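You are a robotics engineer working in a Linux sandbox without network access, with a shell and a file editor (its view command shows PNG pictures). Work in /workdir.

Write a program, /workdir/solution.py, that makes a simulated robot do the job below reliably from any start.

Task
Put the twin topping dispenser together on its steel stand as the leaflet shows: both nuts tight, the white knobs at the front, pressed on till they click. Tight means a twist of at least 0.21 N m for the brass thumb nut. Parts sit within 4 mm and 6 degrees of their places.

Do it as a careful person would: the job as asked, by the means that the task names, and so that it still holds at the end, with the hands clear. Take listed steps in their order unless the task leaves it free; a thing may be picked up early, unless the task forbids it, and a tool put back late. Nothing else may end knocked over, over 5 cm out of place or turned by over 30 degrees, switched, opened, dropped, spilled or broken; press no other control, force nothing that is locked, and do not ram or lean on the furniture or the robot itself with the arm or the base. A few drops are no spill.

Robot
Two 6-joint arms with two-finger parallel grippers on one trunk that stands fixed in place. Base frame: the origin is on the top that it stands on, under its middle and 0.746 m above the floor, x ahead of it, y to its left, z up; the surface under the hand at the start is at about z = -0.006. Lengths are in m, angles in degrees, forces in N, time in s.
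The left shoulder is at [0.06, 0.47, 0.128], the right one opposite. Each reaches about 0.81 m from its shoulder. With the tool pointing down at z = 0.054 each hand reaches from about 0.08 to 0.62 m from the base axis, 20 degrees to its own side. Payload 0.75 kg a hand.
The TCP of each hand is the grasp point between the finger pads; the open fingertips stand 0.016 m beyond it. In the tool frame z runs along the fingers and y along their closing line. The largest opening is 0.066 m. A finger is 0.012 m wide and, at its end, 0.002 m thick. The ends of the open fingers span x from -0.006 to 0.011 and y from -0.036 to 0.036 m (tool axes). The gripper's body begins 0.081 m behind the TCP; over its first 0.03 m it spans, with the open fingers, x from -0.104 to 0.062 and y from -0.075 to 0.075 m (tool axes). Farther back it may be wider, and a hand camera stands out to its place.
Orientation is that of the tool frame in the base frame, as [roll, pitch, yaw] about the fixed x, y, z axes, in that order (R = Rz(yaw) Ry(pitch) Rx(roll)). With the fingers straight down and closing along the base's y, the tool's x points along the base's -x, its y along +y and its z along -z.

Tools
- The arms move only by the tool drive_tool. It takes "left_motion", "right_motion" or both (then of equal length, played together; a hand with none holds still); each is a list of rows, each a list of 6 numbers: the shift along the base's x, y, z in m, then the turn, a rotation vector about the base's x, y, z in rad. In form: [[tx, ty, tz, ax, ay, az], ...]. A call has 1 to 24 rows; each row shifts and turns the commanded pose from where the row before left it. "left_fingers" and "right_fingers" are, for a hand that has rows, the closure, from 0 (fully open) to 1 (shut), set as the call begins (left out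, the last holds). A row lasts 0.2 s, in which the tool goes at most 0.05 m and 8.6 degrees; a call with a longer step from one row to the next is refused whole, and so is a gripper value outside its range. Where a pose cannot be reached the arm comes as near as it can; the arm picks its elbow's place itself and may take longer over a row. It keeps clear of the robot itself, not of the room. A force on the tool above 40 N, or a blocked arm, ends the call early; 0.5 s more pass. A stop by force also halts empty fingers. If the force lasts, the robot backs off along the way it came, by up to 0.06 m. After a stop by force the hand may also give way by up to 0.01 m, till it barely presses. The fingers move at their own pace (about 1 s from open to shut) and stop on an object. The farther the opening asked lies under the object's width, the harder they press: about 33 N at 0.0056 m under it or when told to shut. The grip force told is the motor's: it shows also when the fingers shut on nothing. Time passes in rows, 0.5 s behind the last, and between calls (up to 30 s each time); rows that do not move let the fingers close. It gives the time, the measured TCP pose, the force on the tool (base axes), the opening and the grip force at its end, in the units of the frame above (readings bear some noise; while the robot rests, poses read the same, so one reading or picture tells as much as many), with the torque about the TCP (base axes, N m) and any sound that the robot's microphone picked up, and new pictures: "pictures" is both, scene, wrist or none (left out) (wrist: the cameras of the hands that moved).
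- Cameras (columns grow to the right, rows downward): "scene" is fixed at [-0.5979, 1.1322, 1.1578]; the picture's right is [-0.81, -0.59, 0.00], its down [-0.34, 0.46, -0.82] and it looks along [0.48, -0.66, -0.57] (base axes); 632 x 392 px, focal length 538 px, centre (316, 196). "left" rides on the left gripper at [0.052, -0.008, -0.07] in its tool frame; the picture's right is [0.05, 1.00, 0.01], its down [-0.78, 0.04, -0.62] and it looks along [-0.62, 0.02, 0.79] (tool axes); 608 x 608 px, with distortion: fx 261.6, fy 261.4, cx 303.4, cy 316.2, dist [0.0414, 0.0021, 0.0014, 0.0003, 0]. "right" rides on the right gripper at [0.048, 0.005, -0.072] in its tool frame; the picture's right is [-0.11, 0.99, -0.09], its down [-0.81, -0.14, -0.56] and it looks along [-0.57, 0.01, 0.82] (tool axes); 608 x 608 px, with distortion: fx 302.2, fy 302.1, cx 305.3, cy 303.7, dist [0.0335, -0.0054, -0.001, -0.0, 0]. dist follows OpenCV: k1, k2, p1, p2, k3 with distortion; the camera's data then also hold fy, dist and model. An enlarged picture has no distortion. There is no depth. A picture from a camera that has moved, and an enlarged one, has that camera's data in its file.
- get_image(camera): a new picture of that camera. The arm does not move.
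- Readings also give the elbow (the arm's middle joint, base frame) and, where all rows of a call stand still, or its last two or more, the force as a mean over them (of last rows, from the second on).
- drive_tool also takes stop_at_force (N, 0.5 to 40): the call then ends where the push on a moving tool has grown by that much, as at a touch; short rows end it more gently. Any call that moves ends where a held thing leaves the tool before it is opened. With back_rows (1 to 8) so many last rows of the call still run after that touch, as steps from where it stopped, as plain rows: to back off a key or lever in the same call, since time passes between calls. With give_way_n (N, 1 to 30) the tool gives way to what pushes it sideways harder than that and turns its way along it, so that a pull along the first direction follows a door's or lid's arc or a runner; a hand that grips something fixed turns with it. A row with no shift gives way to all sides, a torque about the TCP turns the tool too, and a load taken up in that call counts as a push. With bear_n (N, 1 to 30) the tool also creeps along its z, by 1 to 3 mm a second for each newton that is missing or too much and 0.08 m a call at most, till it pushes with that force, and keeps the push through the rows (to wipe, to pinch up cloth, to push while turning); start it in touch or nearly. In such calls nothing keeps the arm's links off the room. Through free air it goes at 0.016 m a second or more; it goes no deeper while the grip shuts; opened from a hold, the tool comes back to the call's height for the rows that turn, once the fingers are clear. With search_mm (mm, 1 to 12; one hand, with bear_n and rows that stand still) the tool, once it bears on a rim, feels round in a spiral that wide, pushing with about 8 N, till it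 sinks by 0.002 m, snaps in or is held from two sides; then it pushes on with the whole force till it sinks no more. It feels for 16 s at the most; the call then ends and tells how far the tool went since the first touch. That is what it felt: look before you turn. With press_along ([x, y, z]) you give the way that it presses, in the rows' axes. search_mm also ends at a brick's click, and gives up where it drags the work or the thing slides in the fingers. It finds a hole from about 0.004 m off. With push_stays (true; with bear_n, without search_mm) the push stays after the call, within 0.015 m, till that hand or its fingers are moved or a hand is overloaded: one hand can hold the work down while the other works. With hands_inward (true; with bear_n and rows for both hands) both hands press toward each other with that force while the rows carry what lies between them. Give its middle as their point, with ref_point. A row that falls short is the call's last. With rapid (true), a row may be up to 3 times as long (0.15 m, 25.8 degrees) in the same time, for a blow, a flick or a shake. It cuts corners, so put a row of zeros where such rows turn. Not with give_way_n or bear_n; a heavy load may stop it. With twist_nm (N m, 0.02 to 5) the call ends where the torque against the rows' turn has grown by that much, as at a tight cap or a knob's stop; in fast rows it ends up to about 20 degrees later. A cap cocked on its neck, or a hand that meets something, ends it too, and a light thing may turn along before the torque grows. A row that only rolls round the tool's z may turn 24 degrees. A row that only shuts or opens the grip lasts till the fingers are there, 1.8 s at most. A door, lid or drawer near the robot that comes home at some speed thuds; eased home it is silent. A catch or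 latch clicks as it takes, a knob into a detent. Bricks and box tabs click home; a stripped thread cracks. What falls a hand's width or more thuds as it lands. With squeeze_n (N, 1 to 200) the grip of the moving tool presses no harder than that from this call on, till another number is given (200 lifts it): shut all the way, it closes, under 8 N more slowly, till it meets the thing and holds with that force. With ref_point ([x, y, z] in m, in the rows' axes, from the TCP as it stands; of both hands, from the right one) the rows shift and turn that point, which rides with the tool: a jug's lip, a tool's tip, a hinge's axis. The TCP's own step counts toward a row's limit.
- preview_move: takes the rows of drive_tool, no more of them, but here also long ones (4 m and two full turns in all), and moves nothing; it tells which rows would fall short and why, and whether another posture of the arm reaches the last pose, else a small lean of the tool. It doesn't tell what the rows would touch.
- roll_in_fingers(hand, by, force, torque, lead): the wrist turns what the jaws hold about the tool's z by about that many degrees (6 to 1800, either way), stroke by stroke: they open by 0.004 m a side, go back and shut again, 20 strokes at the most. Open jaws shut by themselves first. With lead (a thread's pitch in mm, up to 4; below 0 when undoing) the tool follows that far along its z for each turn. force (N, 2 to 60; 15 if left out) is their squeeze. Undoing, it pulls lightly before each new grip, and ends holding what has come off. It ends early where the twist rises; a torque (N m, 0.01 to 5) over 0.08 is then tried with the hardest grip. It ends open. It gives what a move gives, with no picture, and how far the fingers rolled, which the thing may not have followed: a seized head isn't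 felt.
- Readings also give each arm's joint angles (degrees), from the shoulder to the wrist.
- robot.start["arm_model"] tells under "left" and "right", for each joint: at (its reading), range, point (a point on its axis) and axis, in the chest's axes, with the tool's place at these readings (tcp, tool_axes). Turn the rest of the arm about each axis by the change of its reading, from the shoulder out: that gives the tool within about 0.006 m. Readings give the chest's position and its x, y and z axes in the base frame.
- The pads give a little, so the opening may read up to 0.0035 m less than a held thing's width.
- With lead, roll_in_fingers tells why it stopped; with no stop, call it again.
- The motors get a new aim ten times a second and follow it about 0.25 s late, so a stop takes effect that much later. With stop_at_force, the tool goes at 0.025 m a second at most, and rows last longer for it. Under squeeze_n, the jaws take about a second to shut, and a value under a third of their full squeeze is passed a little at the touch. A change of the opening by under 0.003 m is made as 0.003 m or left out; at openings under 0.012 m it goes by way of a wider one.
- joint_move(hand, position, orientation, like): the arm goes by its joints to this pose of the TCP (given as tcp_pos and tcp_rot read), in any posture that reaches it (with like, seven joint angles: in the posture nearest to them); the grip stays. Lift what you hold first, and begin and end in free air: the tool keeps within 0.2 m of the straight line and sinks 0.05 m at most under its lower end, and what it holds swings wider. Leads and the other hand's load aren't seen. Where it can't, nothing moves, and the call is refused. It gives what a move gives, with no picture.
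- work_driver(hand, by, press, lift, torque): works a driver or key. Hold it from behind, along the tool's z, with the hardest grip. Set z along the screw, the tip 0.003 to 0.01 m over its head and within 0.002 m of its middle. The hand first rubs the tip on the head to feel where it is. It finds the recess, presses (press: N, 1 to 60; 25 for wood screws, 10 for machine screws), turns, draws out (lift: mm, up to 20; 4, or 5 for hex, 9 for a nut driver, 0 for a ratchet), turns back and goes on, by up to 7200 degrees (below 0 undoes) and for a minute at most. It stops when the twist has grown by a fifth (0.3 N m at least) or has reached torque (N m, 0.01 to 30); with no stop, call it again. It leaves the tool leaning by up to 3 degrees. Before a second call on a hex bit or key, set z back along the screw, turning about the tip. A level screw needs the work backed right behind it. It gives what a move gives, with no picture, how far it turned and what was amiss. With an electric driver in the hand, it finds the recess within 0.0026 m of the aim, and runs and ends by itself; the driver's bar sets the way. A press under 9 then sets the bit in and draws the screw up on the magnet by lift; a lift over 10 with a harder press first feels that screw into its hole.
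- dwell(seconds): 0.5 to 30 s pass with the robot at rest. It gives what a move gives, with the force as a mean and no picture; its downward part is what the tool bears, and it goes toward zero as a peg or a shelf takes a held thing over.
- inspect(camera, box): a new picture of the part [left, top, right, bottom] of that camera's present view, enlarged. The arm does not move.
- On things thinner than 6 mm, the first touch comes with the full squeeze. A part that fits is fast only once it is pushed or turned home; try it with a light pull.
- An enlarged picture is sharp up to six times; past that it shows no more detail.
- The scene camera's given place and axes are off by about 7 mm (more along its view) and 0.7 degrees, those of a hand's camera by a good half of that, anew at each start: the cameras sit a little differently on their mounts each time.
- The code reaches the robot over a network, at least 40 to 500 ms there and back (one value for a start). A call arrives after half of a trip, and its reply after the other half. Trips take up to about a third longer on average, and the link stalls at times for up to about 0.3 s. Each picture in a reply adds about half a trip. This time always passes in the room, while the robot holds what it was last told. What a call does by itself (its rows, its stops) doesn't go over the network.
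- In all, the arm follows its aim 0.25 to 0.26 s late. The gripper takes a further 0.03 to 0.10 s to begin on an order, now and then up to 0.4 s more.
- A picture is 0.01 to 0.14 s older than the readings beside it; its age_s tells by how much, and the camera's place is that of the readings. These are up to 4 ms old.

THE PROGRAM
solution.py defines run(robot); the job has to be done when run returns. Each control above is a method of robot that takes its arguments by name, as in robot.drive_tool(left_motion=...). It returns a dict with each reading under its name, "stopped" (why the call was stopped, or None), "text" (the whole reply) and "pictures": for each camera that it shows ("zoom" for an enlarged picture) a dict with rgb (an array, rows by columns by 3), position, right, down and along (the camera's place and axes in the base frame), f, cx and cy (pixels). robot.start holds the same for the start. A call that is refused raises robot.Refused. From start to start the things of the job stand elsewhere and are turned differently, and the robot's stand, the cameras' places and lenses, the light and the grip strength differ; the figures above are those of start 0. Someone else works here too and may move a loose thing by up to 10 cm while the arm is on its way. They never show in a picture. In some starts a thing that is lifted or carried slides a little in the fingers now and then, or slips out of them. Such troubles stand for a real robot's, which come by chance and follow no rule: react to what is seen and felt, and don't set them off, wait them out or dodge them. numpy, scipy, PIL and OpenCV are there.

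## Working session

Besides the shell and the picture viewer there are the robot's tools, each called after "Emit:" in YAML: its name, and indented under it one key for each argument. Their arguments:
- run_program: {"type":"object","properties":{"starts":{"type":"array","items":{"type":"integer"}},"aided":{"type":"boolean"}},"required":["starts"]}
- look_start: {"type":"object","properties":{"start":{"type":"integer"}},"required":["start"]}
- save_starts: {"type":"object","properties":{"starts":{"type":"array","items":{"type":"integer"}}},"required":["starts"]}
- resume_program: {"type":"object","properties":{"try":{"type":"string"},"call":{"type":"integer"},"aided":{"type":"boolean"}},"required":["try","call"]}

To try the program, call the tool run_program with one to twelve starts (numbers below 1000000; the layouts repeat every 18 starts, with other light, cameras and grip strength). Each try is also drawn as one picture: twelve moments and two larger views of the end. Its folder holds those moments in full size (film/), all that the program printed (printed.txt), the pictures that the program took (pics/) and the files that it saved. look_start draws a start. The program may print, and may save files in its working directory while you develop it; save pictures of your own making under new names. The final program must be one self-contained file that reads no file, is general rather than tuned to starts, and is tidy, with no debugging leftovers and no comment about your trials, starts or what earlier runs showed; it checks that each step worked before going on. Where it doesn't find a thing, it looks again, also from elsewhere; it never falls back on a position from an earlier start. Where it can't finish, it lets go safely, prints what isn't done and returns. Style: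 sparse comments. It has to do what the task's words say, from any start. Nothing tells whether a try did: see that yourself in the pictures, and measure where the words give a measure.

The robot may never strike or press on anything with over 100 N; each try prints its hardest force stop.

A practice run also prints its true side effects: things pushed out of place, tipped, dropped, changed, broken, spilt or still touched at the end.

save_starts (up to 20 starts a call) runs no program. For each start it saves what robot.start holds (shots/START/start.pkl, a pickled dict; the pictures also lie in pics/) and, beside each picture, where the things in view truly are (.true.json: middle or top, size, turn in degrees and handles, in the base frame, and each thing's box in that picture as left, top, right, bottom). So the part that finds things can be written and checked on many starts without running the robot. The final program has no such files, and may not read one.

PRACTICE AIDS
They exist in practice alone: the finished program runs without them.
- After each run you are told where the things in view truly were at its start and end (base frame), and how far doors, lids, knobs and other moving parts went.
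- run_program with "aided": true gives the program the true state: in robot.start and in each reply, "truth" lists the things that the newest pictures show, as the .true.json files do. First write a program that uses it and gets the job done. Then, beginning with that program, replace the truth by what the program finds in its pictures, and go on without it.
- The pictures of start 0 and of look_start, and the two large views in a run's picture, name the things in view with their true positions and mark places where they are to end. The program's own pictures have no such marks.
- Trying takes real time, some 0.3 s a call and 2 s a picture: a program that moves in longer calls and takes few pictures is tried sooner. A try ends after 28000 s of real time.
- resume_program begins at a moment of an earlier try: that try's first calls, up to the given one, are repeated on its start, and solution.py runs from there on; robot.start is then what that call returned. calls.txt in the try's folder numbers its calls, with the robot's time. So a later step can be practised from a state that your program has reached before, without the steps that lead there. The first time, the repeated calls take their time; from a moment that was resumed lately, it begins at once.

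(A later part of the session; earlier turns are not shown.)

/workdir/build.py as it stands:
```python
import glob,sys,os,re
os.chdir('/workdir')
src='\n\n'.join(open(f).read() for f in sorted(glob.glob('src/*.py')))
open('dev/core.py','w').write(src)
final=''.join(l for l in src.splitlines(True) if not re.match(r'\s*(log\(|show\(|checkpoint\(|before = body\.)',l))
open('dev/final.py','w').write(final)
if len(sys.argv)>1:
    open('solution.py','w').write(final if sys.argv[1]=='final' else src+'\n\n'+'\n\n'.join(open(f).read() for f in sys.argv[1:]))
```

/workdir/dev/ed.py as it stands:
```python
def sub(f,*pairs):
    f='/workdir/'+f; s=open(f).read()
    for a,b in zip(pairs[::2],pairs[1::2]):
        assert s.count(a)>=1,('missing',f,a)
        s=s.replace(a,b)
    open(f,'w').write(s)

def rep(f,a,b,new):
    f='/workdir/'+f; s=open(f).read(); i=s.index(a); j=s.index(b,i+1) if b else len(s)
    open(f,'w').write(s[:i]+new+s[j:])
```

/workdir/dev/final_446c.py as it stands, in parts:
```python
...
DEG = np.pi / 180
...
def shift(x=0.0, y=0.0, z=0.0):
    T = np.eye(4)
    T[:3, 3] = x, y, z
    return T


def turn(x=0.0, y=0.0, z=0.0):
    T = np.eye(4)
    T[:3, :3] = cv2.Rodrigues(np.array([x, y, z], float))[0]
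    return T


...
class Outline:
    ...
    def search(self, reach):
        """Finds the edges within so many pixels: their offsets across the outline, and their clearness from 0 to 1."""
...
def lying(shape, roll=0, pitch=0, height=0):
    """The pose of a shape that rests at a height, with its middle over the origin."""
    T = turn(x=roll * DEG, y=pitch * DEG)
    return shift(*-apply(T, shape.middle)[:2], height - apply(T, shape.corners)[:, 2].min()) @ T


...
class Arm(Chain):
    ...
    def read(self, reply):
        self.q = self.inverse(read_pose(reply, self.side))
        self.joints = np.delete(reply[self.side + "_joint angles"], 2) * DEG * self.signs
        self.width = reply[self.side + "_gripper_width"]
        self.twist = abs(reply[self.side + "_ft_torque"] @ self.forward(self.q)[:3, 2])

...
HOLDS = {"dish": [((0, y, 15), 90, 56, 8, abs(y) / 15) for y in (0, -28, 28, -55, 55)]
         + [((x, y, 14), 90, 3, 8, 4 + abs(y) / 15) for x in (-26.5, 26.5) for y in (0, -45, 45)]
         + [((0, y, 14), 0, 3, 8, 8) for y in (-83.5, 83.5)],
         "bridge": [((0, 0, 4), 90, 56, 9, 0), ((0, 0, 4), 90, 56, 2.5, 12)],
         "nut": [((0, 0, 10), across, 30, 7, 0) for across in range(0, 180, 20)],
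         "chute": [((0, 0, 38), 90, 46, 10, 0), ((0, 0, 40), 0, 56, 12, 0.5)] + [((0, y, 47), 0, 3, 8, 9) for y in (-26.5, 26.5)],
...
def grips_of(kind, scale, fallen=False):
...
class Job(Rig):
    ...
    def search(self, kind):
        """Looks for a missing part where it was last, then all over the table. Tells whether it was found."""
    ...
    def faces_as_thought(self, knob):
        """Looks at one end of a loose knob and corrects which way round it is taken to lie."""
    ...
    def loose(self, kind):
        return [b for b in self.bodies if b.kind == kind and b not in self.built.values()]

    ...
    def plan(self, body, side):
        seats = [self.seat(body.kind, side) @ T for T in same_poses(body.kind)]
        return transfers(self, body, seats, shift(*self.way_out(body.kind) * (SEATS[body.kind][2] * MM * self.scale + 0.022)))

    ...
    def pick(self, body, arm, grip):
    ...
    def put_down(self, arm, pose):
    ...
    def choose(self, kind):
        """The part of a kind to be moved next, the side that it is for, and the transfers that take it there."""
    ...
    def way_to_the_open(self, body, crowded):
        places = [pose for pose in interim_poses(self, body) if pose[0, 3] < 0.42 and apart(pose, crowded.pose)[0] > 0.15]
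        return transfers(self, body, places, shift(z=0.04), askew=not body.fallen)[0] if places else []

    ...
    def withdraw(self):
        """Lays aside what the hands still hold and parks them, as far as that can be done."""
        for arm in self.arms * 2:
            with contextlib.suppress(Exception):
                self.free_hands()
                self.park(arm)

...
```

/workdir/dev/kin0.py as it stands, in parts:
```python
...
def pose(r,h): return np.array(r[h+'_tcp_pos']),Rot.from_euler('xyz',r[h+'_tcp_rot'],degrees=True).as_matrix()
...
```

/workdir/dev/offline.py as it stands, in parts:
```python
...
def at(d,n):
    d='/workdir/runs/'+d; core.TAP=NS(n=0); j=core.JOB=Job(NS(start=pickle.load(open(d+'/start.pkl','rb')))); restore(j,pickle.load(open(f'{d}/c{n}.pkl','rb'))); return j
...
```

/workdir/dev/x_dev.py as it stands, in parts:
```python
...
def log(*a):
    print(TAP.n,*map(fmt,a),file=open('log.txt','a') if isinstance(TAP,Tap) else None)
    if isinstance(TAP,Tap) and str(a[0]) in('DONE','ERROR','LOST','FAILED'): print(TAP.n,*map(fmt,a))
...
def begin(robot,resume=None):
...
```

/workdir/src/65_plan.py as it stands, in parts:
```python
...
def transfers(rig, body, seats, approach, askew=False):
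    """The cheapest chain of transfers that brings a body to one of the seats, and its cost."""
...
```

View /workdir/runs/078_start147/film.png

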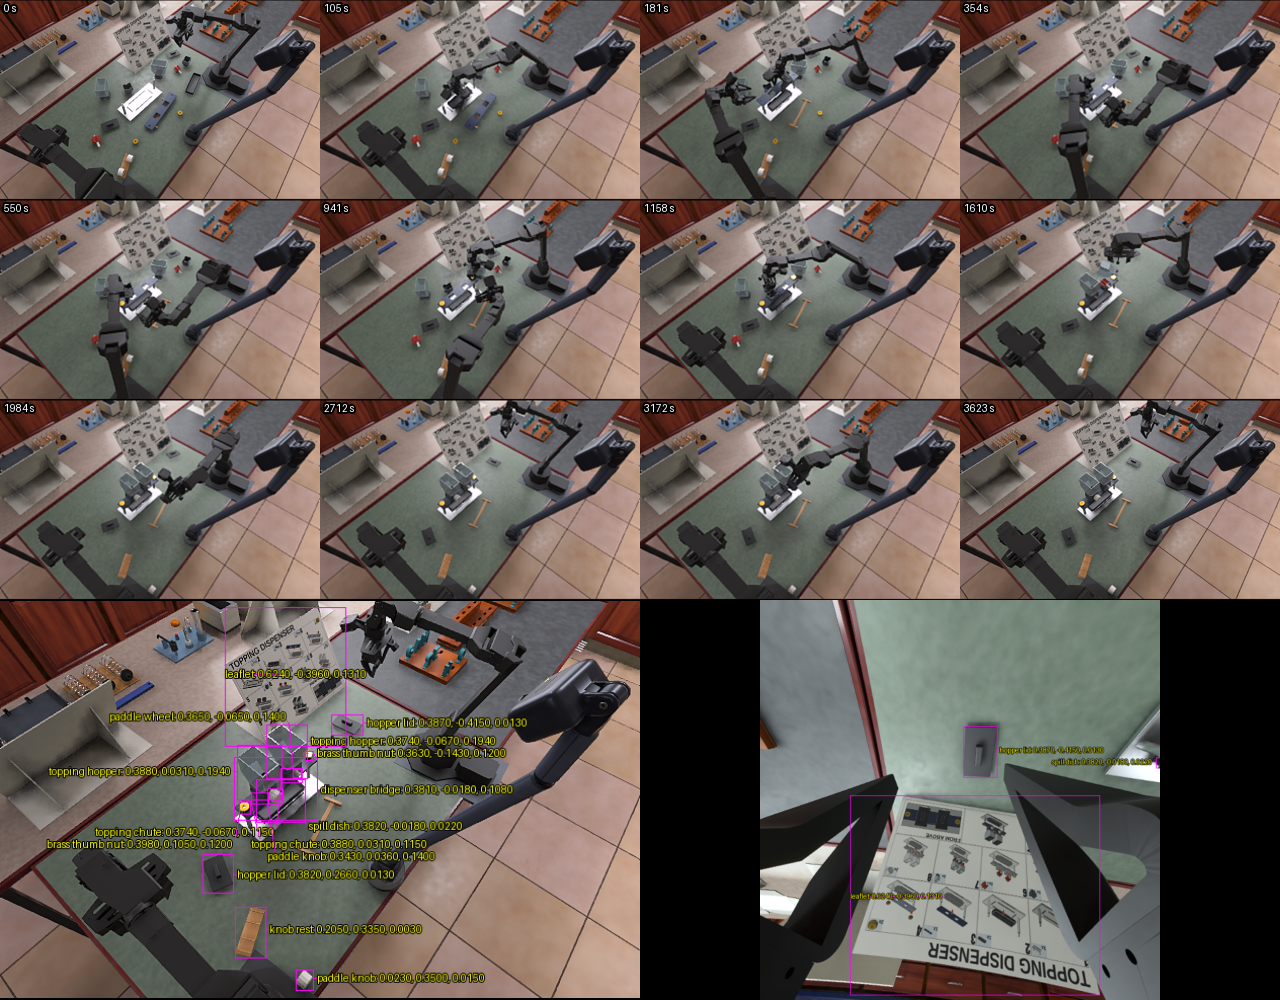

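View /workdir/pics/ends_078.png

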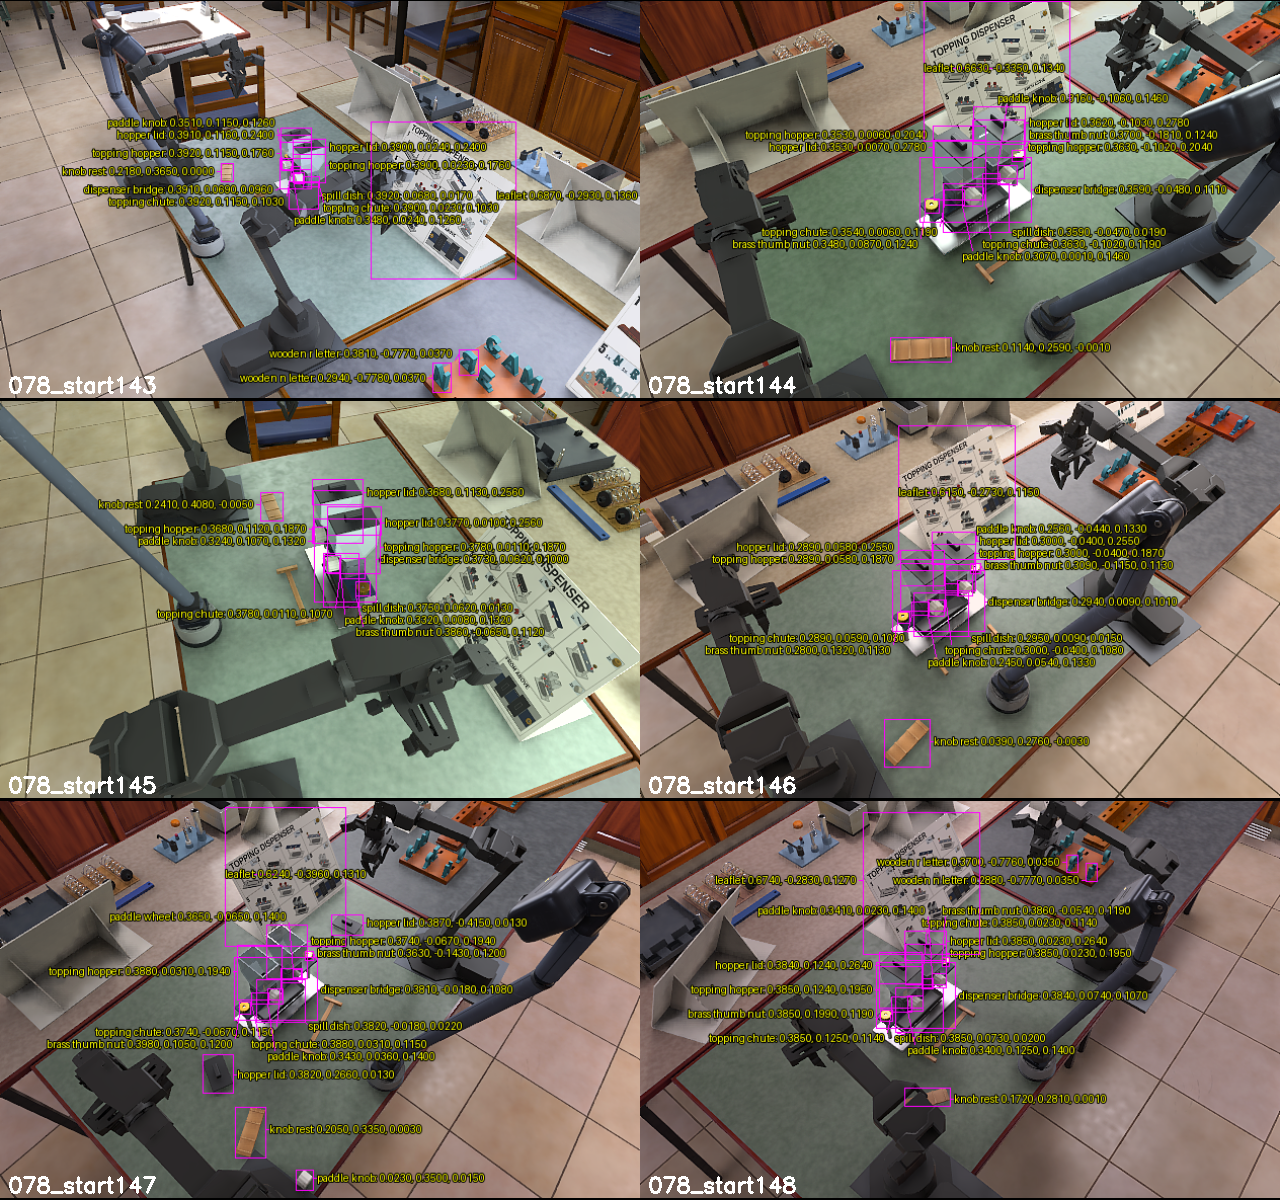

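```bash
cd /workdir && ls -l --time-style=full-iso runs/078_start14[378]/{solution.py,printed.txt} | cut -c24-; cat src/35_robot.py; sed -n 1,22p src/65_plan.py; sed -n 48,176p src/65_plan.py; grep -n "def kept_out" -A8 src/60_motion.py
```

```text
t     74 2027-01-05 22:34:36.567672279 +0000 runs/078_start143/printed.txt
t 112330 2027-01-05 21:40:38.287010084 +0000 runs/078_start143/solution.py
t    687 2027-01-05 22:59:05.303742494 +0000 runs/078_start147/printed.txt
t 112330 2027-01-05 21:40:40.995873750 +0000 runs/078_start147/solution.py
t     65 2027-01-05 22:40:40.619689683 +0000 runs/078_start148/printed.txt
t 112330 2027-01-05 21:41:13.132997668 +0000 runs/078_start148/solution.py
FINGER = Shape([Solid(rectangle((-3, 6.3), (0, 2), 16), rectangle((-18, 26), (1, 19), -39)),
                Solid(rectangle((-18, 28), (1, 21), -39), rectangle((-21, 31), (1.5, 24), -48)),
                box((-21, 30), (1.5, 25), (-82, -48))])
PALM = Shape([box((-24, 28), 76, (-114, -80)), box((25, 66), 18, (-102, -76)), box(24, 28, (-215, -114)),
              box((-106, -20), 36, (-148, -100))])
LINK = Shape([box(28, 32, (-30, 325))])
FOOT = Shape([box((-200, 105), 108, (-10, 20)), rod(75, (20, 170))])
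# where the robot will not take a hand
KEEP_OUT = Shape([rod(118, (-10, 94)), rod(62, (94, 140))])
POLE = Shape([rod(54, (-10, 40)), Solid(circle(48, 40), circle(38, 92)),
              Solid(rectangle((-25, 22), 22, 92), rectangle((-330, -130), 30, 800))])


def robot_bodies(arm, joints, width):
    """Shapes and poses of the fingers, the palm, the forearm and the upper arm."""
    upper, fore, _, tool = (arm.foot @ T for T in arm.frames(joints + arm.offsets))
    return hand_bodies(tool, width) + [(LINK, fore), (LINK, upper)]


def hand_bodies(tool, width):
    return [(FINGER, tool @ shift(y=width / 2)), (FINGER, tool @ np.diag([1, -1, 1, 1]) @ shift(y=width / 2)), (PALM, tool)]


def robot_mask(view):
    """Where the camera's own fingers fill its picture."""
    mask = np.zeros(view.rgb.shape[:2], np.uint8)
    for shape, pose in hand_bodies(view.tools[view.arm], view.widths[view.arm])[:2]:
        points = apply(pose, shape.points)
        pixels = view.project(points[(points - view.eye) @ view.pose[:3, 2] > 0.01])
        cv2.fillConvexPoly(mask, cv2.convexHull(pixels.astype(np.int32)), 1)
    grow = 2 * int(0.014 * view.focal[0]) + 1
    return cv2.dilate(mask, np.ones((grow, grow), np.uint8))
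# ---------------------------------------------------------------- choosing grips and viewpoints

# where the pads meet a part, the angle of the closing line to its y, its width there, how far
# from the fingertips it lies, and how much less that grip is liked
HOLDS = {"dish": [((0, y, 15), 90, 56, 8, abs(y) / 15) for y in (0, -28, 28, -55, 55)]
         + [((x, y, 14), 90, 3, 8, 4 + abs(y) / 15) for x in (-26.5, 26.5) for y in (0, -45, 45)]
         + [((0, y, 14), 0, 3, 8, 8) for y in (-83.5, 83.5)],
         "bridge": [((0, 0, 4), 90, 56, 9, 0), ((0, 0, 4), 90, 56, 2.5, 12)],
         "nut": [((0, 0, 10), across, 30, 7, 0) for across in range(0, 180, 20)],
         "chute": [((0, 0, 38), 90, 46, 10, 0), ((0, 0, 40), 0, 56, 12, 0.5)] + [((0, y, 47), 0, 3, 8, 9) for y in (-26.5, 26.5)],
         "wheel": [((-1, 0, 19), 0, 24.3, 9, 0), ((0, 0, 15), 90, 36, 7.5, 14)],
         "hopper": [((x, 0, 106), 0, 56, 12, abs(x) / 80) for x in (0, -24, 24)]
         + [((x, 0, 116), 90, 3, 10, 7) for x in (-46.5, 46.5)]
         + [((x, y, 117), 0, 3, 10, 9 + abs(x) / 10) for x in (0, -20, 20) for y in (-26.5, 26.5)],
         "knob": [((-1, 0, 0), 0, 34.4, 8, 0), ((0, 0, 0), 90, 26, 9, 2)],
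         "lid": [((0, 0, 21.5), 0, 12, 6.5, 0), ((0, 0, 21.5), 90, 37, 6.5, 0.3)]}
FALLEN_HOLDS = {"nut": [((0, 0, 5), across, 30, 6.5, 0) for across in range(0, 180, 45)],
                "chute": [((0, 0, 10), 90, 30, 8, 3), ((0, 0, 10), 0, 36, 8, 3)],
                "hopper": [((0, y, 13), 90, 53, 8, 3) for y in (-18, 18)]}
FLAT_SIDED = ("dish", "chute", "hopper", "lid")
HALF_TURN = [np.eye(4), turn(z=np.pi)]



@functools.lru_cache(maxsize=None)
def grips_of(kind, scale, fallen=False):
    shape, grips = shape_of(kind, scale), []
    holds, leans = HOLDS[kind] + FALLEN_HOLDS.get(kind, []) * fallen, range(-180, 180, 15) if fallen else range(-70, 71, 10)
    for (point, across, width, depth, cost), flip, lean in itertools.product(holds, (0, 180), leans):
        pose = (shift(*np.multiply(point, MM * scale)) @ turn(z=(across + flip) * DEG) @ turn(y=-lean * DEG) @ DOWN
                @ shift(0 if kind == "nut" else -2 * MM, 0, depth * scale * MM - FINGERTIP))
        grips.append(Grip(shape, pose, width * MM * scale, cost + (lean / 60) ** 2))
    return [grip for grip in grips if grip.clears(shape)]


@functools.lru_cache(maxsize=None)
def skewed_grips(kind, scale):
    """Grips for a flat-sided part that no hand can meet squarely."""
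    shape, grips = shape_of(kind, scale), []
    for square, skew in itertools.product(grips_of(kind, scale) * (kind in FLAT_SIDED), (-24, -16, -8, 8, 16, 24)):
        pivot = shift(*apply(square.pose, (0, 0, FINGERTIP / 2)))
        pose = pivot @ turn(z=skew * DEG) @ inv(pivot) @ square.pose
        grips.append(Grip(shape, pose, square.width, square.cost + abs(skew), skew * DEG))
    return [grip for grip in grips if grip.clears(shape)]


def same_poses(kind):
    """The turns of a part that make no difference in its seat."""
    if kind in ("wheel", "knob"):
        return [turn(x=angle * DEG) for angle in range(0, 360, 15)]
    return [turn(z=angle * DEG) for angle in range(0, 360, 20)] if kind == "nut" else HALF_TURN


def free_spots(rig, body, radius, count=12):
    """Places on the table with room for a body, spread apart."""
    grid = level_grid(rig.table + 0.008, 0.02, (0.08, 0.52), (-0.48, 0.49)).reshape(-1, 3)
    room = np.full(len(grid), 0.07)
    for shape, pose in rig.fixtures + rig.rests + [(b.shape, b.placed) for b in rig.bodies if b is not body]:
        corners = apply(pose, shape.corners)
        sides = ConvexHull(corners[:, :2]).equations
        room = np.minimum(room, (grid[:, :2] @ sides[:, :2].T + sides[:, 2]).max(1) - radius)
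    chosen = []
    while len(chosen) < count and room.max() > 0.005:
        chosen.append(grid[np.argmax(room - 0.01 * norm(grid - [0.27, 0, 0]))])
        room[norm(grid - chosen[-1]) < 0.11] = 0
    return [spot[:2] for spot in chosen]


def interim_poses(rig, body):
    """Where a body can be put down to be taken anew."""
    lies = [lying(body.shape, *way) for way in [(0, 0)] + TUMBLED.get(body.kind, []) * body.fallen]
    radius = max(norm(apply(lie, body.shape.corners)[:, :2]).max() for lie in lies)
    return [shift(*spot, rig.table) @ turn(z=angle * DEG) @ lie
            for spot in free_spots(rig, body, radius) for lie in lies for angle in range(0, 360, 30)]


def lifted(tool):
    """Tool poses drawn up from the table and a little back."""
    raised = tool.copy()
    raised[..., :3, 3] += 0.04 * unit(UP - tool[..., :3, 2])
    return raised


def levered(rig, body):
    """The pose into which a knob is levered out of its rest, if it is wedged lengthwise between the rails."""
    if body.kind == "knob" and rig.knob_rest:
        along, across, below = apply(inv(body.pose), rig.knob_rest.pose[:3, 3])
        if 0.025 < abs(along) < 0.048 and abs(across) < 0.015 and below < body.shape.low[2] - 2 * MM:
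            pivot = shift(np.sign(along) * body.shape.high[0], 0, body.shape.low[2])
            return shift(z=-2 * MM) @ body.pose @ pivot @ turn(y=np.sign(along) * 30 * DEG) @ inv(pivot)


def crowding(rig, arm, body, tools, width):
    """How tight the room is for a hand that works on a body in these poses; infinite if there is none."""
    skip, cost = (body, rig.other(arm)), 0
    for q in map(arm.readings, tools):
        fingers = rig.clearance(arm, q, width, skip, pieces=slice(2), enough=3 * MM)
        rest = rig.clearance(arm, q, width, skip, pieces=slice(2, 4), enough=20 * MM)
        if fingers < 0.8 * MM or rest < 5 * MM or arm.kept_out(q, width):
            return np.inf
        cost = max(cost, 2 - fingers / (3 * MM) - rest / (20 * MM))
    return cost


Transfer = collections.namedtuple("Transfer", "arm grip pose")


def transfers(rig, body, seats, approach, askew=False):
    """The cheapest chain of transfers that brings a body to one of the seats, and its cost."""
    grips = grips_of(body.kind, rig.scale, body.fallen) + (skewed_grips(body.kind, rig.scale) if askew else [])
    hands = list(itertools.product(rig.arms, grips))
    poses = np.array([body.placed] * 2 + seats + interim_poses(rig, body))
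    count, seated = len(poses), slice(2, 2 + len(seats))
    tools = poses[:, None, None] @ [(g.pose, g.pose, g.backed(0.03)) for g in grips]
    tools = np.moveaxis(tools, 2, 0)
    tools[1] = lifted(tools[0])
    tools[1, seated] = approach @ tools[0, seated]
    freed = levered(rig, body)
    if freed is not None:
        tools[1, 0] = freed @ [g.pose for g in grips]
    dislike = np.transpose([np.where(g.lowest(poses) > rig.table + 0.8 * MM, 1 + g.cost / 2, np.inf) for g in grips])
    costs = np.concatenate([arm.strain(tools).max(0) + dislike for arm in rig.arms], 1)
    for failed in rig.setbacks:
        costs += np.tile(3 * np.exp(-np.sum(((tools[0] - failed) / [0.6, 0.6, 0.6, 0.025]) ** 2, (2, 3))), 2)
    if body.kind == "nut":
        costs[seated, [g.pose[2, 2] > -0.999 for _, g in hands]] = np.inf
    if body.kind == "knob":
        levers = np.array([norm(apply(inv(seats[0]), arm.shoulder)[1:]) for arm, _ in hands])
        costs[seated] += 80 * np.maximum(levers - 0.47, 0) + [4 * (1 - g.pose[0, 2]) ** 2 for _, g in hands]
        wrists = np.sin(np.concatenate([arm.readings(tools[0, seated]) for arm in rig.arms], 1))
        costs[seated] += 6 * np.maximum(0.6 - np.abs(wrists[..., 3] * wrists[..., 4]), 0)
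        by_ends = np.array([abs(g.pose[0, 1]) > 0.5 for _, g in hands])
        costs[seated, by_ends] = costs[0, ~by_ends & (freed is not None)] = np.inf
    # nodes: the body's pose, the end, the other poses, then each arm with each grip
    lengths = np.zeros((count + len(hands),) * 2)
    lengths[:count, count:] = np.where(costs < np.inf, costs, 0)
    lengths[count:, 2:count] = lengths[2:count, count:].T
    lengths[seated] = np.arange(len(lengths)) == 1

    @functools.lru_cache(maxsize=None)
    def extra(pose, hand):
        if pose == 1:
            return 0
        arm, grip = hands[hand - count]
        width = grip.opening(7 * MM if 0 < pose < seated.stop else 12 * MM)
        passed = [*poses[pose] @ [grip.pose, grip.backed(0.02)]] + ([] if pose or freed is None else [freed @ grip.pose])
        return crowding(rig, arm, body, passed, width)

    way, cost = lazy_shortest(csr_matrix(lengths), lambda *leg: extra(*sorted(leg)))
    return [Transfer(*hands[hand - count], poses[pose]) for hand, pose in zip(way[1:-1:2], way[2::2])], cost

34:    def kept_out(self, q, width):
35-        zone = KEEP_OUT, shift(*self.shoulder[:2])
36-        return any(gap_between(piece, zone, MM) < 0 for piece in hand_bodies(self.forward(q), width))
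37-
38-    @property
39-    def tool(self):
40-        return self.actual(self.q)
41-
42-    placed = tool
```

```bash
cd /workdir/dev && cat > t_foot.py <<'E'
import sys,time; sys.path.insert(0,'/workdir/dev')
from offline import *
j=at('076_start132',933); k=j.loose('knob')[0]; lie=lying(k.shape,0,0)
base=list(HOLDS['knob'])
places=[(x,0.35,a) for x in (-0.02,0.023,0.06,0.1,0.14) for a in (0,180)]+[(0.18,y,a) for y in (0.38,0.42,0.47,0.52) for a in (90,-90)]
for name,extra in (('now',[]),('rim9',[((0,y,0),90,26,4,14) for y in (-9,9)]),('rim10,z3',[((0,y,3),90,26,4,14) for y in (-10,10)]),('rim11',[((0,y,2),90,26,4,14) for y in (-11.5,11.5)])):
    HOLDS['knob']=base+extra; grips_of.cache_clear(); out=[]; t=time.time()
    for x,y,a in places:
        k.pose=shift(x,y,j.table)@turn(z=a*DEG)@lie
        ch,c=j.plan(k,1)
        out.append(f'{len(ch)}@{np.arccos(-ch[0].grip.pose[2,2])/DEG:.0f}' if ch else '-')
    print(name,out,round(time.time()-t))
E
timeout 500 python3 t_foot.py; cat x_map.py | head -30
```

```text
now ['2@30', '2@20', '-', '-', '-', '-', '-', '-', '2@30', '2@30', '2@30', '2@20', '-', '-', '-', '-', '-', '-'] 2
rim9 ['2@30', '2@20', '2@30', '2@20', '2@30', '2@20', '2@30', '2@20', '2@30', '2@30', '2@30', '2@20', '2@30', '2@20', '2@30', '2@20', '2@30', '2@20'] 6
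rim10,z3 ['2@30', '2@20', '2@30', '2@20', '2@30', '2@20', '2@30', '2@20', '2@30', '2@30', '2@30', '2@20', '2@30', '2@20', '2@30', '2@20', '2@30', '2@20'] 6
rim11 ['2@30', '2@20', '2@30', '2@20', '2@30', '2@20', '2@30', '2@20', '2@30', '2@30', '2@30', '2@20', '2@30', '2@20', '2@30', '2@20', '2@30', '2@20'] 6
def run(robot):
    job=begin(robot); rng=np.random.default_rng(1)
    for a in job.arms: job.park(a)
    which=int(abs(robot.start['pictures']['scene']['position'][0])*1e4)
    D=[]
    for k in range(90):
        paths={}
        for a in job.arms:
            while True:
                if k%3==0: q=a.posture(rng.uniform(.12,.36),rng.uniform(.16,.6),rng.uniform(.17,.3),rng.uniform(-30,120),rng.uniform(-20,20),rng.uniform(-20,20))
                else: q=a.q+rng.uniform(-1,1,6)*DEG*(2 if k%3==1 else .4)
                if a.strain(a.forward(q))<np.inf: break
            paths[a]=[q]
        q0={a:a.q for a in job.arms}
        for a in job.arms: a.lags=GRAVITY_LAG + np.outer([-1, 1], FRICTION_LAG)
        job.drive(paths,.8 if k%3==0 else .3)
        for a in job.arms: D.append((a.side,q0[a],paths[a][0],a.inverse(a.aim),a.q,a.force,job.reply['text']))
    pickle.dump(D,open('fric.pkl','wb'))
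    for a in job.arms: job.park(a)
    a=job.arms[1]; R=[]; rng=np.random.default_rng(which)
    t=time.time()
    while len(R)<700 and time.time()-t<400:
        x,y=rng.uniform(-.02,.34),rng.uniform(-.6,.12)
        b=np.arctan2(y+.47,x-.06)
        T=shift(x,y,0.005)@turn(z=b)@turn(y=rng.uniform(-10,50)*DEG)@turn(x=rng.uniform(-25,25)*DEG)@turn(z=rng.uniform(-170,170)*DEG)@DOWN
        U=shift(z=.15)@T
        if a.strain(T)==np.inf or a.strain(U)==np.inf: continue
        r=robot.preview_move(right_motion=[between(a.aim,U).tolist(),between(U,T).tolist()])
        if len(R)<2: print({k:v for k,v in r.items() if k!='pictures'})
        R.append((T,r['text']))
```

```bash
cd /workdir && python3 - <<'E'
exec(open('/workdir/dev/ed.py').read())
sub('src/65_plan.py','''((0, 0, 0), 90, 26, 9, 2)],''','''((0, 0, 0), 90, 26, 9, 2)] + [((0, y, 1), 90, 26, 4, 30) for y in (-9, 9)],''')
E
python3 build.py; ls runs/075_start129/c*.pkl | sed 's/.*\/c//' | sort -n | head -3
cat > dev/x_foot.py <<'E'
def run(robot):
    job=begin(robot,('075_start129',CALL))
    try:
        for x,y,a in ((0.023,0.347,0),(0.184,0.47,90)):
            knob=max(job.loose('knob'),key=lambda b:-b.pose[1,3]); job.faces_as_thought(knob)
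            goal=shift(x,y,job.table)@turn(z=a*DEG)@lying(knob.shape,0,0)
            chain,c=transfers(job,knob,[goal,goal@turn(z=np.pi)],shift(z=.04)); log('to foot',len(chain),c)
            for arm,grip,pose in chain: job.pick(knob,arm,grip); job.put_down(arm,pose)
            job.bodies.remove(knob); job.last_seen['knob']=(0.2,0.33)
            log('DONE found',job.search('knob')); knob=job.bodies[-1]
            job.faces_as_thought(knob)
            chain,c=job.plan(knob,-1); log('DONE from foot',knob.pose[:3,3],len(chain),c,chain[0].grip.cost)
            arm,grip,pose=chain[0]; job.pick(knob,arm,grip); job.put_down(arm,pose)
            job.faces_as_thought(knob); log('DONE put',knob.pose[:3,3],pose[:3,3])
        job.withdraw()
    except Exception: log('ERROR',traceback.format_exc()[-460:])
E
N=$(ls runs/075_start129/c*.pkl | sed 's/.*\/c//;s/.pkl//' | sort -n | head -1); sed -i "s/CALL/$N/" dev/x_foot.py; echo call $N; python3 build.py dev/x_dev.py dev/x_foot.py
cd dev; cat > t_same.py <<'E'
import sys,re; sys.path.insert(0,'/workdir/dev')
from offline import *
n=0
for d in sorted(glob.glob('/workdir/runs/07[025]_*')):
    d=d.split('/')[-1]
    for m in re.finditer(r'(\d+) == knob',open(f'/workdir/runs/{d}/log.txt').read()):
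        if os.path.exists(f'/workdir/runs/{d}/c{m[1]}.pkl'):
            j=at(d,m[1])
            if not j.loose('knob'): continue
            b,s,ch=j.choose('knob'); n+=1
            if not ch or any(t.grip.cost>20 for t in ch): print(d,m[1],[t.grip.cost for t in ch])
print(n,'plans checked')
E
timeout 400 python3 t_same.py
```

```text
37.pkl
80.pkl
134.pkl
call 37
64 plans checked
```

Emit:
resume_program:
  try: "075_start129"
  call: 37

```text
start 129: the program ran to its end; ended at 163 s after 42 calls; force stops 0; side effects: none; picture: runs/079_start129/film.png
truly, at the start (base frame, m): spill dish middle [0.157, -0.207, 0.009], turned -178.0 degrees; dispenser bridge middle [0.268, 0.043, 0.015], turned 88.0 degrees; topping chute middle [0.516, 0.027, 0.028], turned 52.0 degrees; paddle wheel middle [0.519, 0.368, 0.02], turned -125.0 degrees; topping hopper middle [0.558, 0.206, 0.066], turned 25.0 degrees; hopper lid middle [0.432, 0.256, 0.014], turned 144.0 degrees; topping chute middle [0.237, -0.32, 0.028], turned -113.0 degrees; paddle wheel middle [0.336, -0.342, 0.02], turned -112.0 degrees; topping hopper middle [0.421, -0.208, 0.066], turned 101.0 degrees; hopper lid middle [0.442, -0.37, 0.014], turned 173.0 degrees; brass thumb nut middle [0.177, 0.153, 0.007], turned 79.0 degrees; paddle knob middle [0.198, 0.332, 0.021], turned 78.0 degrees; brass thumb nut middle [0.133, -0.003, 0.007], turned 32.0 degrees; paddle knob middle [0.183, 0.261, 0.021], turned 78.0 degrees; dispenser stand middle [0.39, 0.029, 0.066], turned -93.0 degrees; bridge rest middle [0.268, 0.043, 0.005], turned -92.0 degrees
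truly, at the end (base frame, m): spill dish middle [0.157, -0.207, 0.009], turned -178.0 degrees; dispenser bridge middle [0.268, 0.043, 0.015], turned 88.0 degrees; topping chute middle [0.516, 0.027, 0.028], turned 52.0 degrees; paddle wheel middle [0.519, 0.368, 0.02], turned -125.0 degrees; topping hopper middle [0.558, 0.206, 0.066], turned 25.0 degrees; hopper lid middle [0.432, 0.256, 0.014], turned 144.0 degrees; topping chute middle [0.237, -0.32, 0.028], turned -113.0 degrees; paddle wheel middle [0.336, -0.342, 0.02], turned -112.0 degrees; topping hopper middle [0.421, -0.208, 0.066], turned 101.0 degrees; hopper lid middle [0.442, -0.37, 0.014], turned 173.0 degrees; brass thumb nut middle [0.177, 0.153, 0.007], turned 79.0 degrees; paddle knob middle [0.198, 0.332, 0.021], turned 78.0 degrees; brass thumb nut middle [0.133, -0.003, 0.007], turned 32.0 degrees; paddle knob middle [0.183, 0.261, 0.021], turned 78.0 degrees; knob rest middle [0.191, 0.296, 0.003], turned -102.0 degrees; bridge rest middle [0.268, 0.043, 0.005], turned -92.0 degrees
79 ERROR y.kind, side) @ T for T in same_poses(body.kind)]
             ~~~~~~~~~^^^^^^^^^^^^^^^^^
  File "solution.py", line 1807, in seat
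    return self.support(kind, side).placed @ shift(*place * MM * self.scale)
           ~~~~~~~~~~~~^^^^^^^^^^^^
  File "solution.py", line 1803, in support
    return self.built[below, 0 if below in ("stand", "bridge") else side]
           ~~~~~~~~~~^^^^^^^^^^^^^^^^^^^^^^^^^^^^^^^^^^^^^^^^^^^^^^^^^^^^
KeyError: ('wheel', -1)
```

```bash
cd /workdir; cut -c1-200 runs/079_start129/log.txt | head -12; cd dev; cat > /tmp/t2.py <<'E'
import sys; sys.path.insert(0,'/workdir/dev')
from offline import *
j=at('075_start129',37); k=j.loose('knob')[0]; print(j.scale,j.table,[(round(s.radius,2),p[:3,3]) for s,p in j.fixtures]); print(j.arms[0].errors[12:15],j.arms[0].offsets/DEG)
for x,y,a in ((0.023,0.347,0),(0.023,0.343,0),(0.184,0.47,90),(0.187,0.47,90)):
    goal=shift(x,y,j.table)@turn(z=a*DEG)@lying(k.shape,0,0)
    print(x,y,transfers(j,k,[goal,goal@turn(z=np.pi)],shift(z=.04))[1])
    p=k.pose; k.pose=goal; print('  back',[(t.grip.cost,np.arccos(-t.grip.pose[2,2])/DEG) for t in j.way_to_the_open(k,k)]); k.pose=p
E
python3 /tmp/t2.py
```

```text
42 look [-0.7 0.2 0.1 | -0.0 -0.0 -0.6] 0.718
42 bore 0.537 1
42 to foot 0 inf
58 rated knob [(0.59, '[182.7 257.6 21.0]', 1.0), (0.57, '[182.9 257.8 20.3]', 1.0), (0.25, '[181.7 254.0 11.4]', -0.0), (0.17, '[159.4 48.6 12.2]', 0.0)]
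74 rated knob [(0.61, '[182.6 257.5 21.0]', 1.0), (0.61, '[182.6 257.5 20.7]', 1.0), (0.23, '[179.7 252.4 11.7]', -0.0), (0.21, '[221.6 10.9 21.7]', 1.0)]
74 search 8 [(array([0.18, 0.26, 0.02]), array([-0., -0.,  1.]), 0.6125012038631941)]
74 DONE found True
79 look [1.0 0.2 0.4 | 0.0 0.0 0.2] 0.667
79 bore 0.994 -1
79 ERROR y.kind, side) @ T for T in same_poses(body.kind)]
             ~~~~~~~~~^^^^^^^^^^^^^^^^^
  File "solution.py", line 1807, in seat
1.0771 -0.0020057599547924896 [(0.45, array([0., 0., 0.])), (0.21, array([0.06, 0.47, 0.  ])), (0.21, array([ 0.06, -0.47,  0.  ]))]
[-0. -0.  0.] [-0.36  0.44  0.07 -0.52 -0.52 -6.78]
0.023 0.347 inf
  back [(30.25, 29.99999999999998), (0.4444444444444444, 39.99999999999999)]
0.023 0.343 inf
  back [(2.25, 29.99999999999998), (0.4444444444444444, 39.99999999999999)]
0.184 0.47 inf
  back [(30.25, 29.99999999999998), (0.4444444444444444, 39.99999999999999)]
0.187 0.47 inf
  back [(30.25, 29.99999999999998), (0.4444444444444444, 39.99999999999999)]
```

```bash
cd /workdir && cat > dev/x_foot.py <<'E'
def run(robot):
    job=begin(robot,('075_start129',37))
    try:
        knob=max(job.loose('knob'),key=lambda b:-b.pose[1,3])
        for x,y,a in ((0.023,0.347,0),(0.184,0.47,90),(0.06,0.346,3)):
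            job.faces_as_thought(knob); orig=knob.pose; C=[]
            for f in (0,180):
                knob.pose=goal=shift(x,y,job.table)@turn(z=(a+f)*DEG)@lying(knob.shape,0,0)
                C.append((*transfers(job,knob,[orig],shift(z=.04)),goal))
            knob.pose=orig; chain,c,goal=min(C,key=lambda c:c[1]); log('to foot',len(chain),c)
            for (arm,grip,_),pose in list(zip(chain,[goal]+[t.pose for t in chain]))[::-1]: job.pick(knob,arm,grip); job.put_down(arm,pose)
            job.bodies.remove(knob); job.last_seen['knob']=(0.2,0.33)
            log('DONE found',job.search('knob')); knob=job.bodies[-1]
            job.faces_as_thought(knob)
            chain=job.way_to_the_open(knob,knob); log('DONE from foot',knob.pose[:3,3],len(chain),chain[0].grip.cost)
            arm,grip,pose=chain[0]; job.pick(knob,arm,grip); job.put_down(arm,pose)
            job.faces_as_thought(knob); log('DONE put',knob.pose[:3,3],pose[:3,3])
        job.withdraw()
    except Exception: log('ERROR',traceback.format_exc()[-460:])
E
python3 build.py dev/x_dev.py dev/x_foot.py
```

```text
(no output)
```

Emit:
resume_program:
  try: "075_start129"
  call: 37

```text
start 129: the program ran to its end; ended at 702 s after 297 calls; force stops 0; side effects: none; picture: runs/080_start129/film.png
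truly, at the start (base frame, m): spill dish middle [0.157, -0.207, 0.009], turned -178.0 degrees; dispenser bridge middle [0.268, 0.043, 0.015], turned 88.0 degrees; topping chute middle [0.516, 0.027, 0.028], turned 52.0 degrees; paddle wheel middle [0.519, 0.368, 0.02], turned -125.0 degrees; topping hopper middle [0.558, 0.206, 0.066], turned 25.0 degrees; hopper lid middle [0.432, 0.256, 0.014], turned 144.0 degrees; topping chute middle [0.237, -0.32, 0.028], turned -113.0 degrees; paddle wheel middle [0.336, -0.342, 0.02], turned -112.0 degrees; topping hopper middle [0.421, -0.208, 0.066], turned 101.0 degrees; hopper lid middle [0.442, -0.37, 0.014], turned 173.0 degrees; brass thumb nut middle [0.177, 0.153, 0.007], turned 79.0 degrees; paddle knob middle [0.198, 0.332, 0.021], turned 78.0 degrees; brass thumb nut middle [0.133, -0.003, 0.007], turned 32.0 degrees; paddle knob middle [0.183, 0.261, 0.021], turned 78.0 degrees; dispenser stand middle [0.39, 0.029, 0.066], turned -93.0 degrees; bridge rest middle [0.268, 0.043, 0.005], turned -92.0 degrees
truly, at the end (base frame, m): spill dish middle [0.157, -0.207, 0.009], turned -178.0 degrees; dispenser bridge middle [0.268, 0.043, 0.015], turned 88.0 degrees; topping chute middle [0.516, 0.027, 0.028], turned 52.0 degrees; paddle wheel middle [0.519, 0.368, 0.02], turned -125.0 degrees; topping hopper middle [0.558, 0.206, 0.066], turned 25.0 degrees; hopper lid middle [0.432, 0.256, 0.014], turned 144.0 degrees; topping chute middle [0.237, -0.32, 0.028], turned -113.0 degrees; paddle wheel middle [0.336, -0.342, 0.02], turned -112.0 degrees; topping hopper middle [0.421, -0.208, 0.066], turned 101.0 degrees; hopper lid middle [0.442, -0.37, 0.014], turned 173.0 degrees; brass thumb nut middle [0.177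, 0.153, 0.007], turned 79.0 degrees; paddle knob middle [0.198, 0.332, 0.022], turned 78.0 degrees; brass thumb nut middle [0.133, -0.003, 0.007], turned 32.0 degrees; paddle knob middle [0.437, 0.425, 0.017], turned -30.0 degrees; leaflet middle [0.626, -0.346, 0.131], turned -96.0 degrees; knob rest middle [0.191, 0.296, 0.003], turned -102.0 degrees
334 ERROR Traceback (most recent call last):
  File "solution.py", line 2395, in run
    job.faces_as_thought(knob); log('DONE put',knob.pose[:3,3],pose[:3,3])
    ~~~~~~~~~~~~~~~~~~~~^^^^^^
  File "solution.py", line 1784, in faces_as_thought
    self.confirm(knob, view)
    ~~~~~~~~~~~~^^^^^^^^^^^^
  File "solution.py", line 1796, in confirm
    raise Lost(body, "has been moved")
<run_path>.Lost: a knob has been moved
```

```bash
cd /workdir; cat runs/080_start129/printed.txt | head -20; grep -v "trim\|rated" runs/080_start129/log.txt | cut -c1-190 | head -90
```

```text
334 ERROR Traceback (most recent call last):
  File "solution.py", line 2395, in run
    job.faces_as_thought(knob); log('DONE put',knob.pose[:3,3],pose[:3,3])
    ~~~~~~~~~~~~~~~~~~~~^^^^^^
  File "solution.py", line 1784, in faces_as_thought
    self.confirm(knob, view)
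    ~~~~~~~~~~~~^^^^^^^^^^^^
  File "solution.py", line 1796, in confirm
    raise Lost(body, "has been moved")
<run_path>.Lost: a knob has been moved

42 look [-0.8 -0.1 0.1 | -0.0 -0.0 -0.6] 0.716
42 bore 0.519 1
42 to foot 2 39
46 look [1.4 0.1 0.3 | 0.0 0.0 0.4] 0.691
51 width 0.0352 0.0371 [-0.8 0.6 -0.5 | 0.2 0.5 0.0]
53 held [-0.6 0.4 -0.3 | 0.4 1.9 0.1] 0.721
56 held [0.1 -0.1 -0.1 | -0.1 0.0 0.1] 0.737
63 look [1.7 0.1 0.7 | 0.0 -0.0 0.1] 0.749
69 width 0.0272 0.028 [0.2 0.7 -0.1 | 0.6 -0.1 0.0]
71 held [0.0 0.5 -0.2 | 0.1 -0.1 0.3] 0.678
75 held [-0.1 0.1 0.2 | 0.0 0.3 0.5] 0.618
110 search 8 [(array([0.02, 0.35, 0.02]), array([-0., -0.,  1.]), 0.6473460237292286)]
110 DONE found True
115 look [0.4 -0.2 0.5 | 0.0 0.0 0.5] 0.656
115 bore 1.01 -1
115 DONE from foot [22.4 346.9 16.6] 2 30.1
119 look [-0.3 0.3 0.4 | -0.0 -0.0 -0.1] 0.741
124 width 0.0272 0.028 [-0.8 -0.1 0.3 | 0.5 -0.2 -0.1]
126 held [-0.9 0.1 0.0 | 0.0 0.5 -0.7] 0.645
130 held [-0.4 0.0 -2.0 | -0.2 0.1 -0.1] 0.679
138 look [11.1 -6.2 -0.4 | -0.0 0.0 0.3] 0.684
138 bore 0.992 -1
138 DONE put [411.0 433.9 16.1] [400.0 440.0 16.5]
143 look [-0.1 0.0 0.7 | 0.0 -0.0 -0.0] 0.692
143 bore 0.521 1
143 to foot 2 37.6
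147 look [0.3 0.8 0.5 | -0.0 0.0 -0.0] 0.738
152 width 0.0352 0.0371 [-0.3 0.2 -0.5 | 0.0 0.3 0.1]
154 held [-0.4 -0.5 -1.2 | -1.8 1.1 0.1] 0.746
157 held [-0.0 -0.0 -0.0 | -0.1 0.1 -0.0] 0.749
164 look [0.0 0.9 0.0 | 0.0 -0.0 0.1] 0.762
169 width 0.0272 0.028 [0.3 0.6 -0.5 | -0.2 0.1 0.2]
171 held [0.4 0.1 0.3 | -0.3 0.2 0.2] 0.664
174 held [-0.1 -0.0 0.0 | -0.2 0.0 0.1] 0.699
210 search 8 [(array([0.18, 0.47, 0.02]), array([ 0., -0.,  1.]), 0.5311608074558196)]
210 DONE found True
215 look [0.3 -0.1 -0.1 | -0.0 -0.0 1.0] 0.517
215 bore 0.995 1
215 DONE from foot [184.7 467.3 16.3] 2 30.1
219 look [-0.5 1.9 0.7 | 0.0 0.0 -0.7] 0.781
222 width 0.0272 0.028 [0.8 0.1 0.8 | -0.2 0.3 -0.1]
224 held [0.2 -0.1 0.4 | -0.5 0.0 -1.1] 0.714
227 held [0.0 -0.1 0.1 | -0.2 0.1 -0.2] 0.678
235 look [0.6 1.1 -0.5 | -0.0 0.0 0.5] 0.662
235 bore 1 -1
235 DONE put [400.5 441.6 16.0] [400.0 440.0 16.5]
240 look [-0.4 -0.8 0.3 | 0.0 -0.0 -0.2] 0.69
240 bore 0.524 1
240 to foot 2 37.7
244 look [0.3 0.7 0.3 | -0.0 0.0 0.2] 0.746
252 width 0.0352 0.0371 [-1.5 -0.5 -1.6 | -0.5 0.7 0.0]
254 held [-1.0 0.0 -0.5 | -1.6 1.0 -0.1] 0.753
257 held [-0.0 -0.0 -0.0 | -0.1 0.0 0.0] 0.749
264 look [-0.5 0.5 0.2 | 0.0 -0.0 0.3] 0.756
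267 width 0.0272 0.028 [-0.9 -0.5 -1.4 | 0.1 -0.0 -0.1]
269 held [-0.3 -0.8 0.4 | -0.2 0.1 -0.9] 0.647
273 held [-0.3 0.5 -1.1 | -0.0 1.0 0.5] 0.657
308 search 8 [(array([0.06, 0.34, 0.02]), array([-0., -0.,  1.]), 0.6633929138325364)]
308 DONE found True
313 look [0.4 0.2 0.4 | -0.0 0.0 -0.2] 0.695
313 bore 1.01 -1
313 DONE from foot [61.3 345.1 17.0] 2 30.1
317 look [-0.5 -0.2 0.6 | 0.0 -0.0 0.1] 0.679
320 width 0.0272 0.028 [0.6 0.5 0.6 | -0.1 -0.3 0.0]
322 held [0.2 -0.5 0.3 | -0.0 0.8 0.2] 0.635
326 held [-1.8 1.2 -4.0 | 0.2 -0.1 -0.8] 0.683
334 look [5.7 -0.7 0.0 | -0.0 0.0 -3.5] 0.134
334 ERROR Traceback (most recent call last):
  File "solution.py", line 2395, in run
    job.faces_as_thought(knob); log('DONE put',knob.pose[:3,3],pose[:3,3])
    ~~~~~~~~~~~~~~~~~~~~^^^^^^
  File "solution.py", line 1784, in faces_as_thought
    self.confirm(knob, view)
    ~~~~~~~~~~~~^^^^^^^^^^^^
  File "solution.py", line 1796, in confirm
    raise Lost(body, "has been moved")
<run_path>.Lost: a knob has been moved
```

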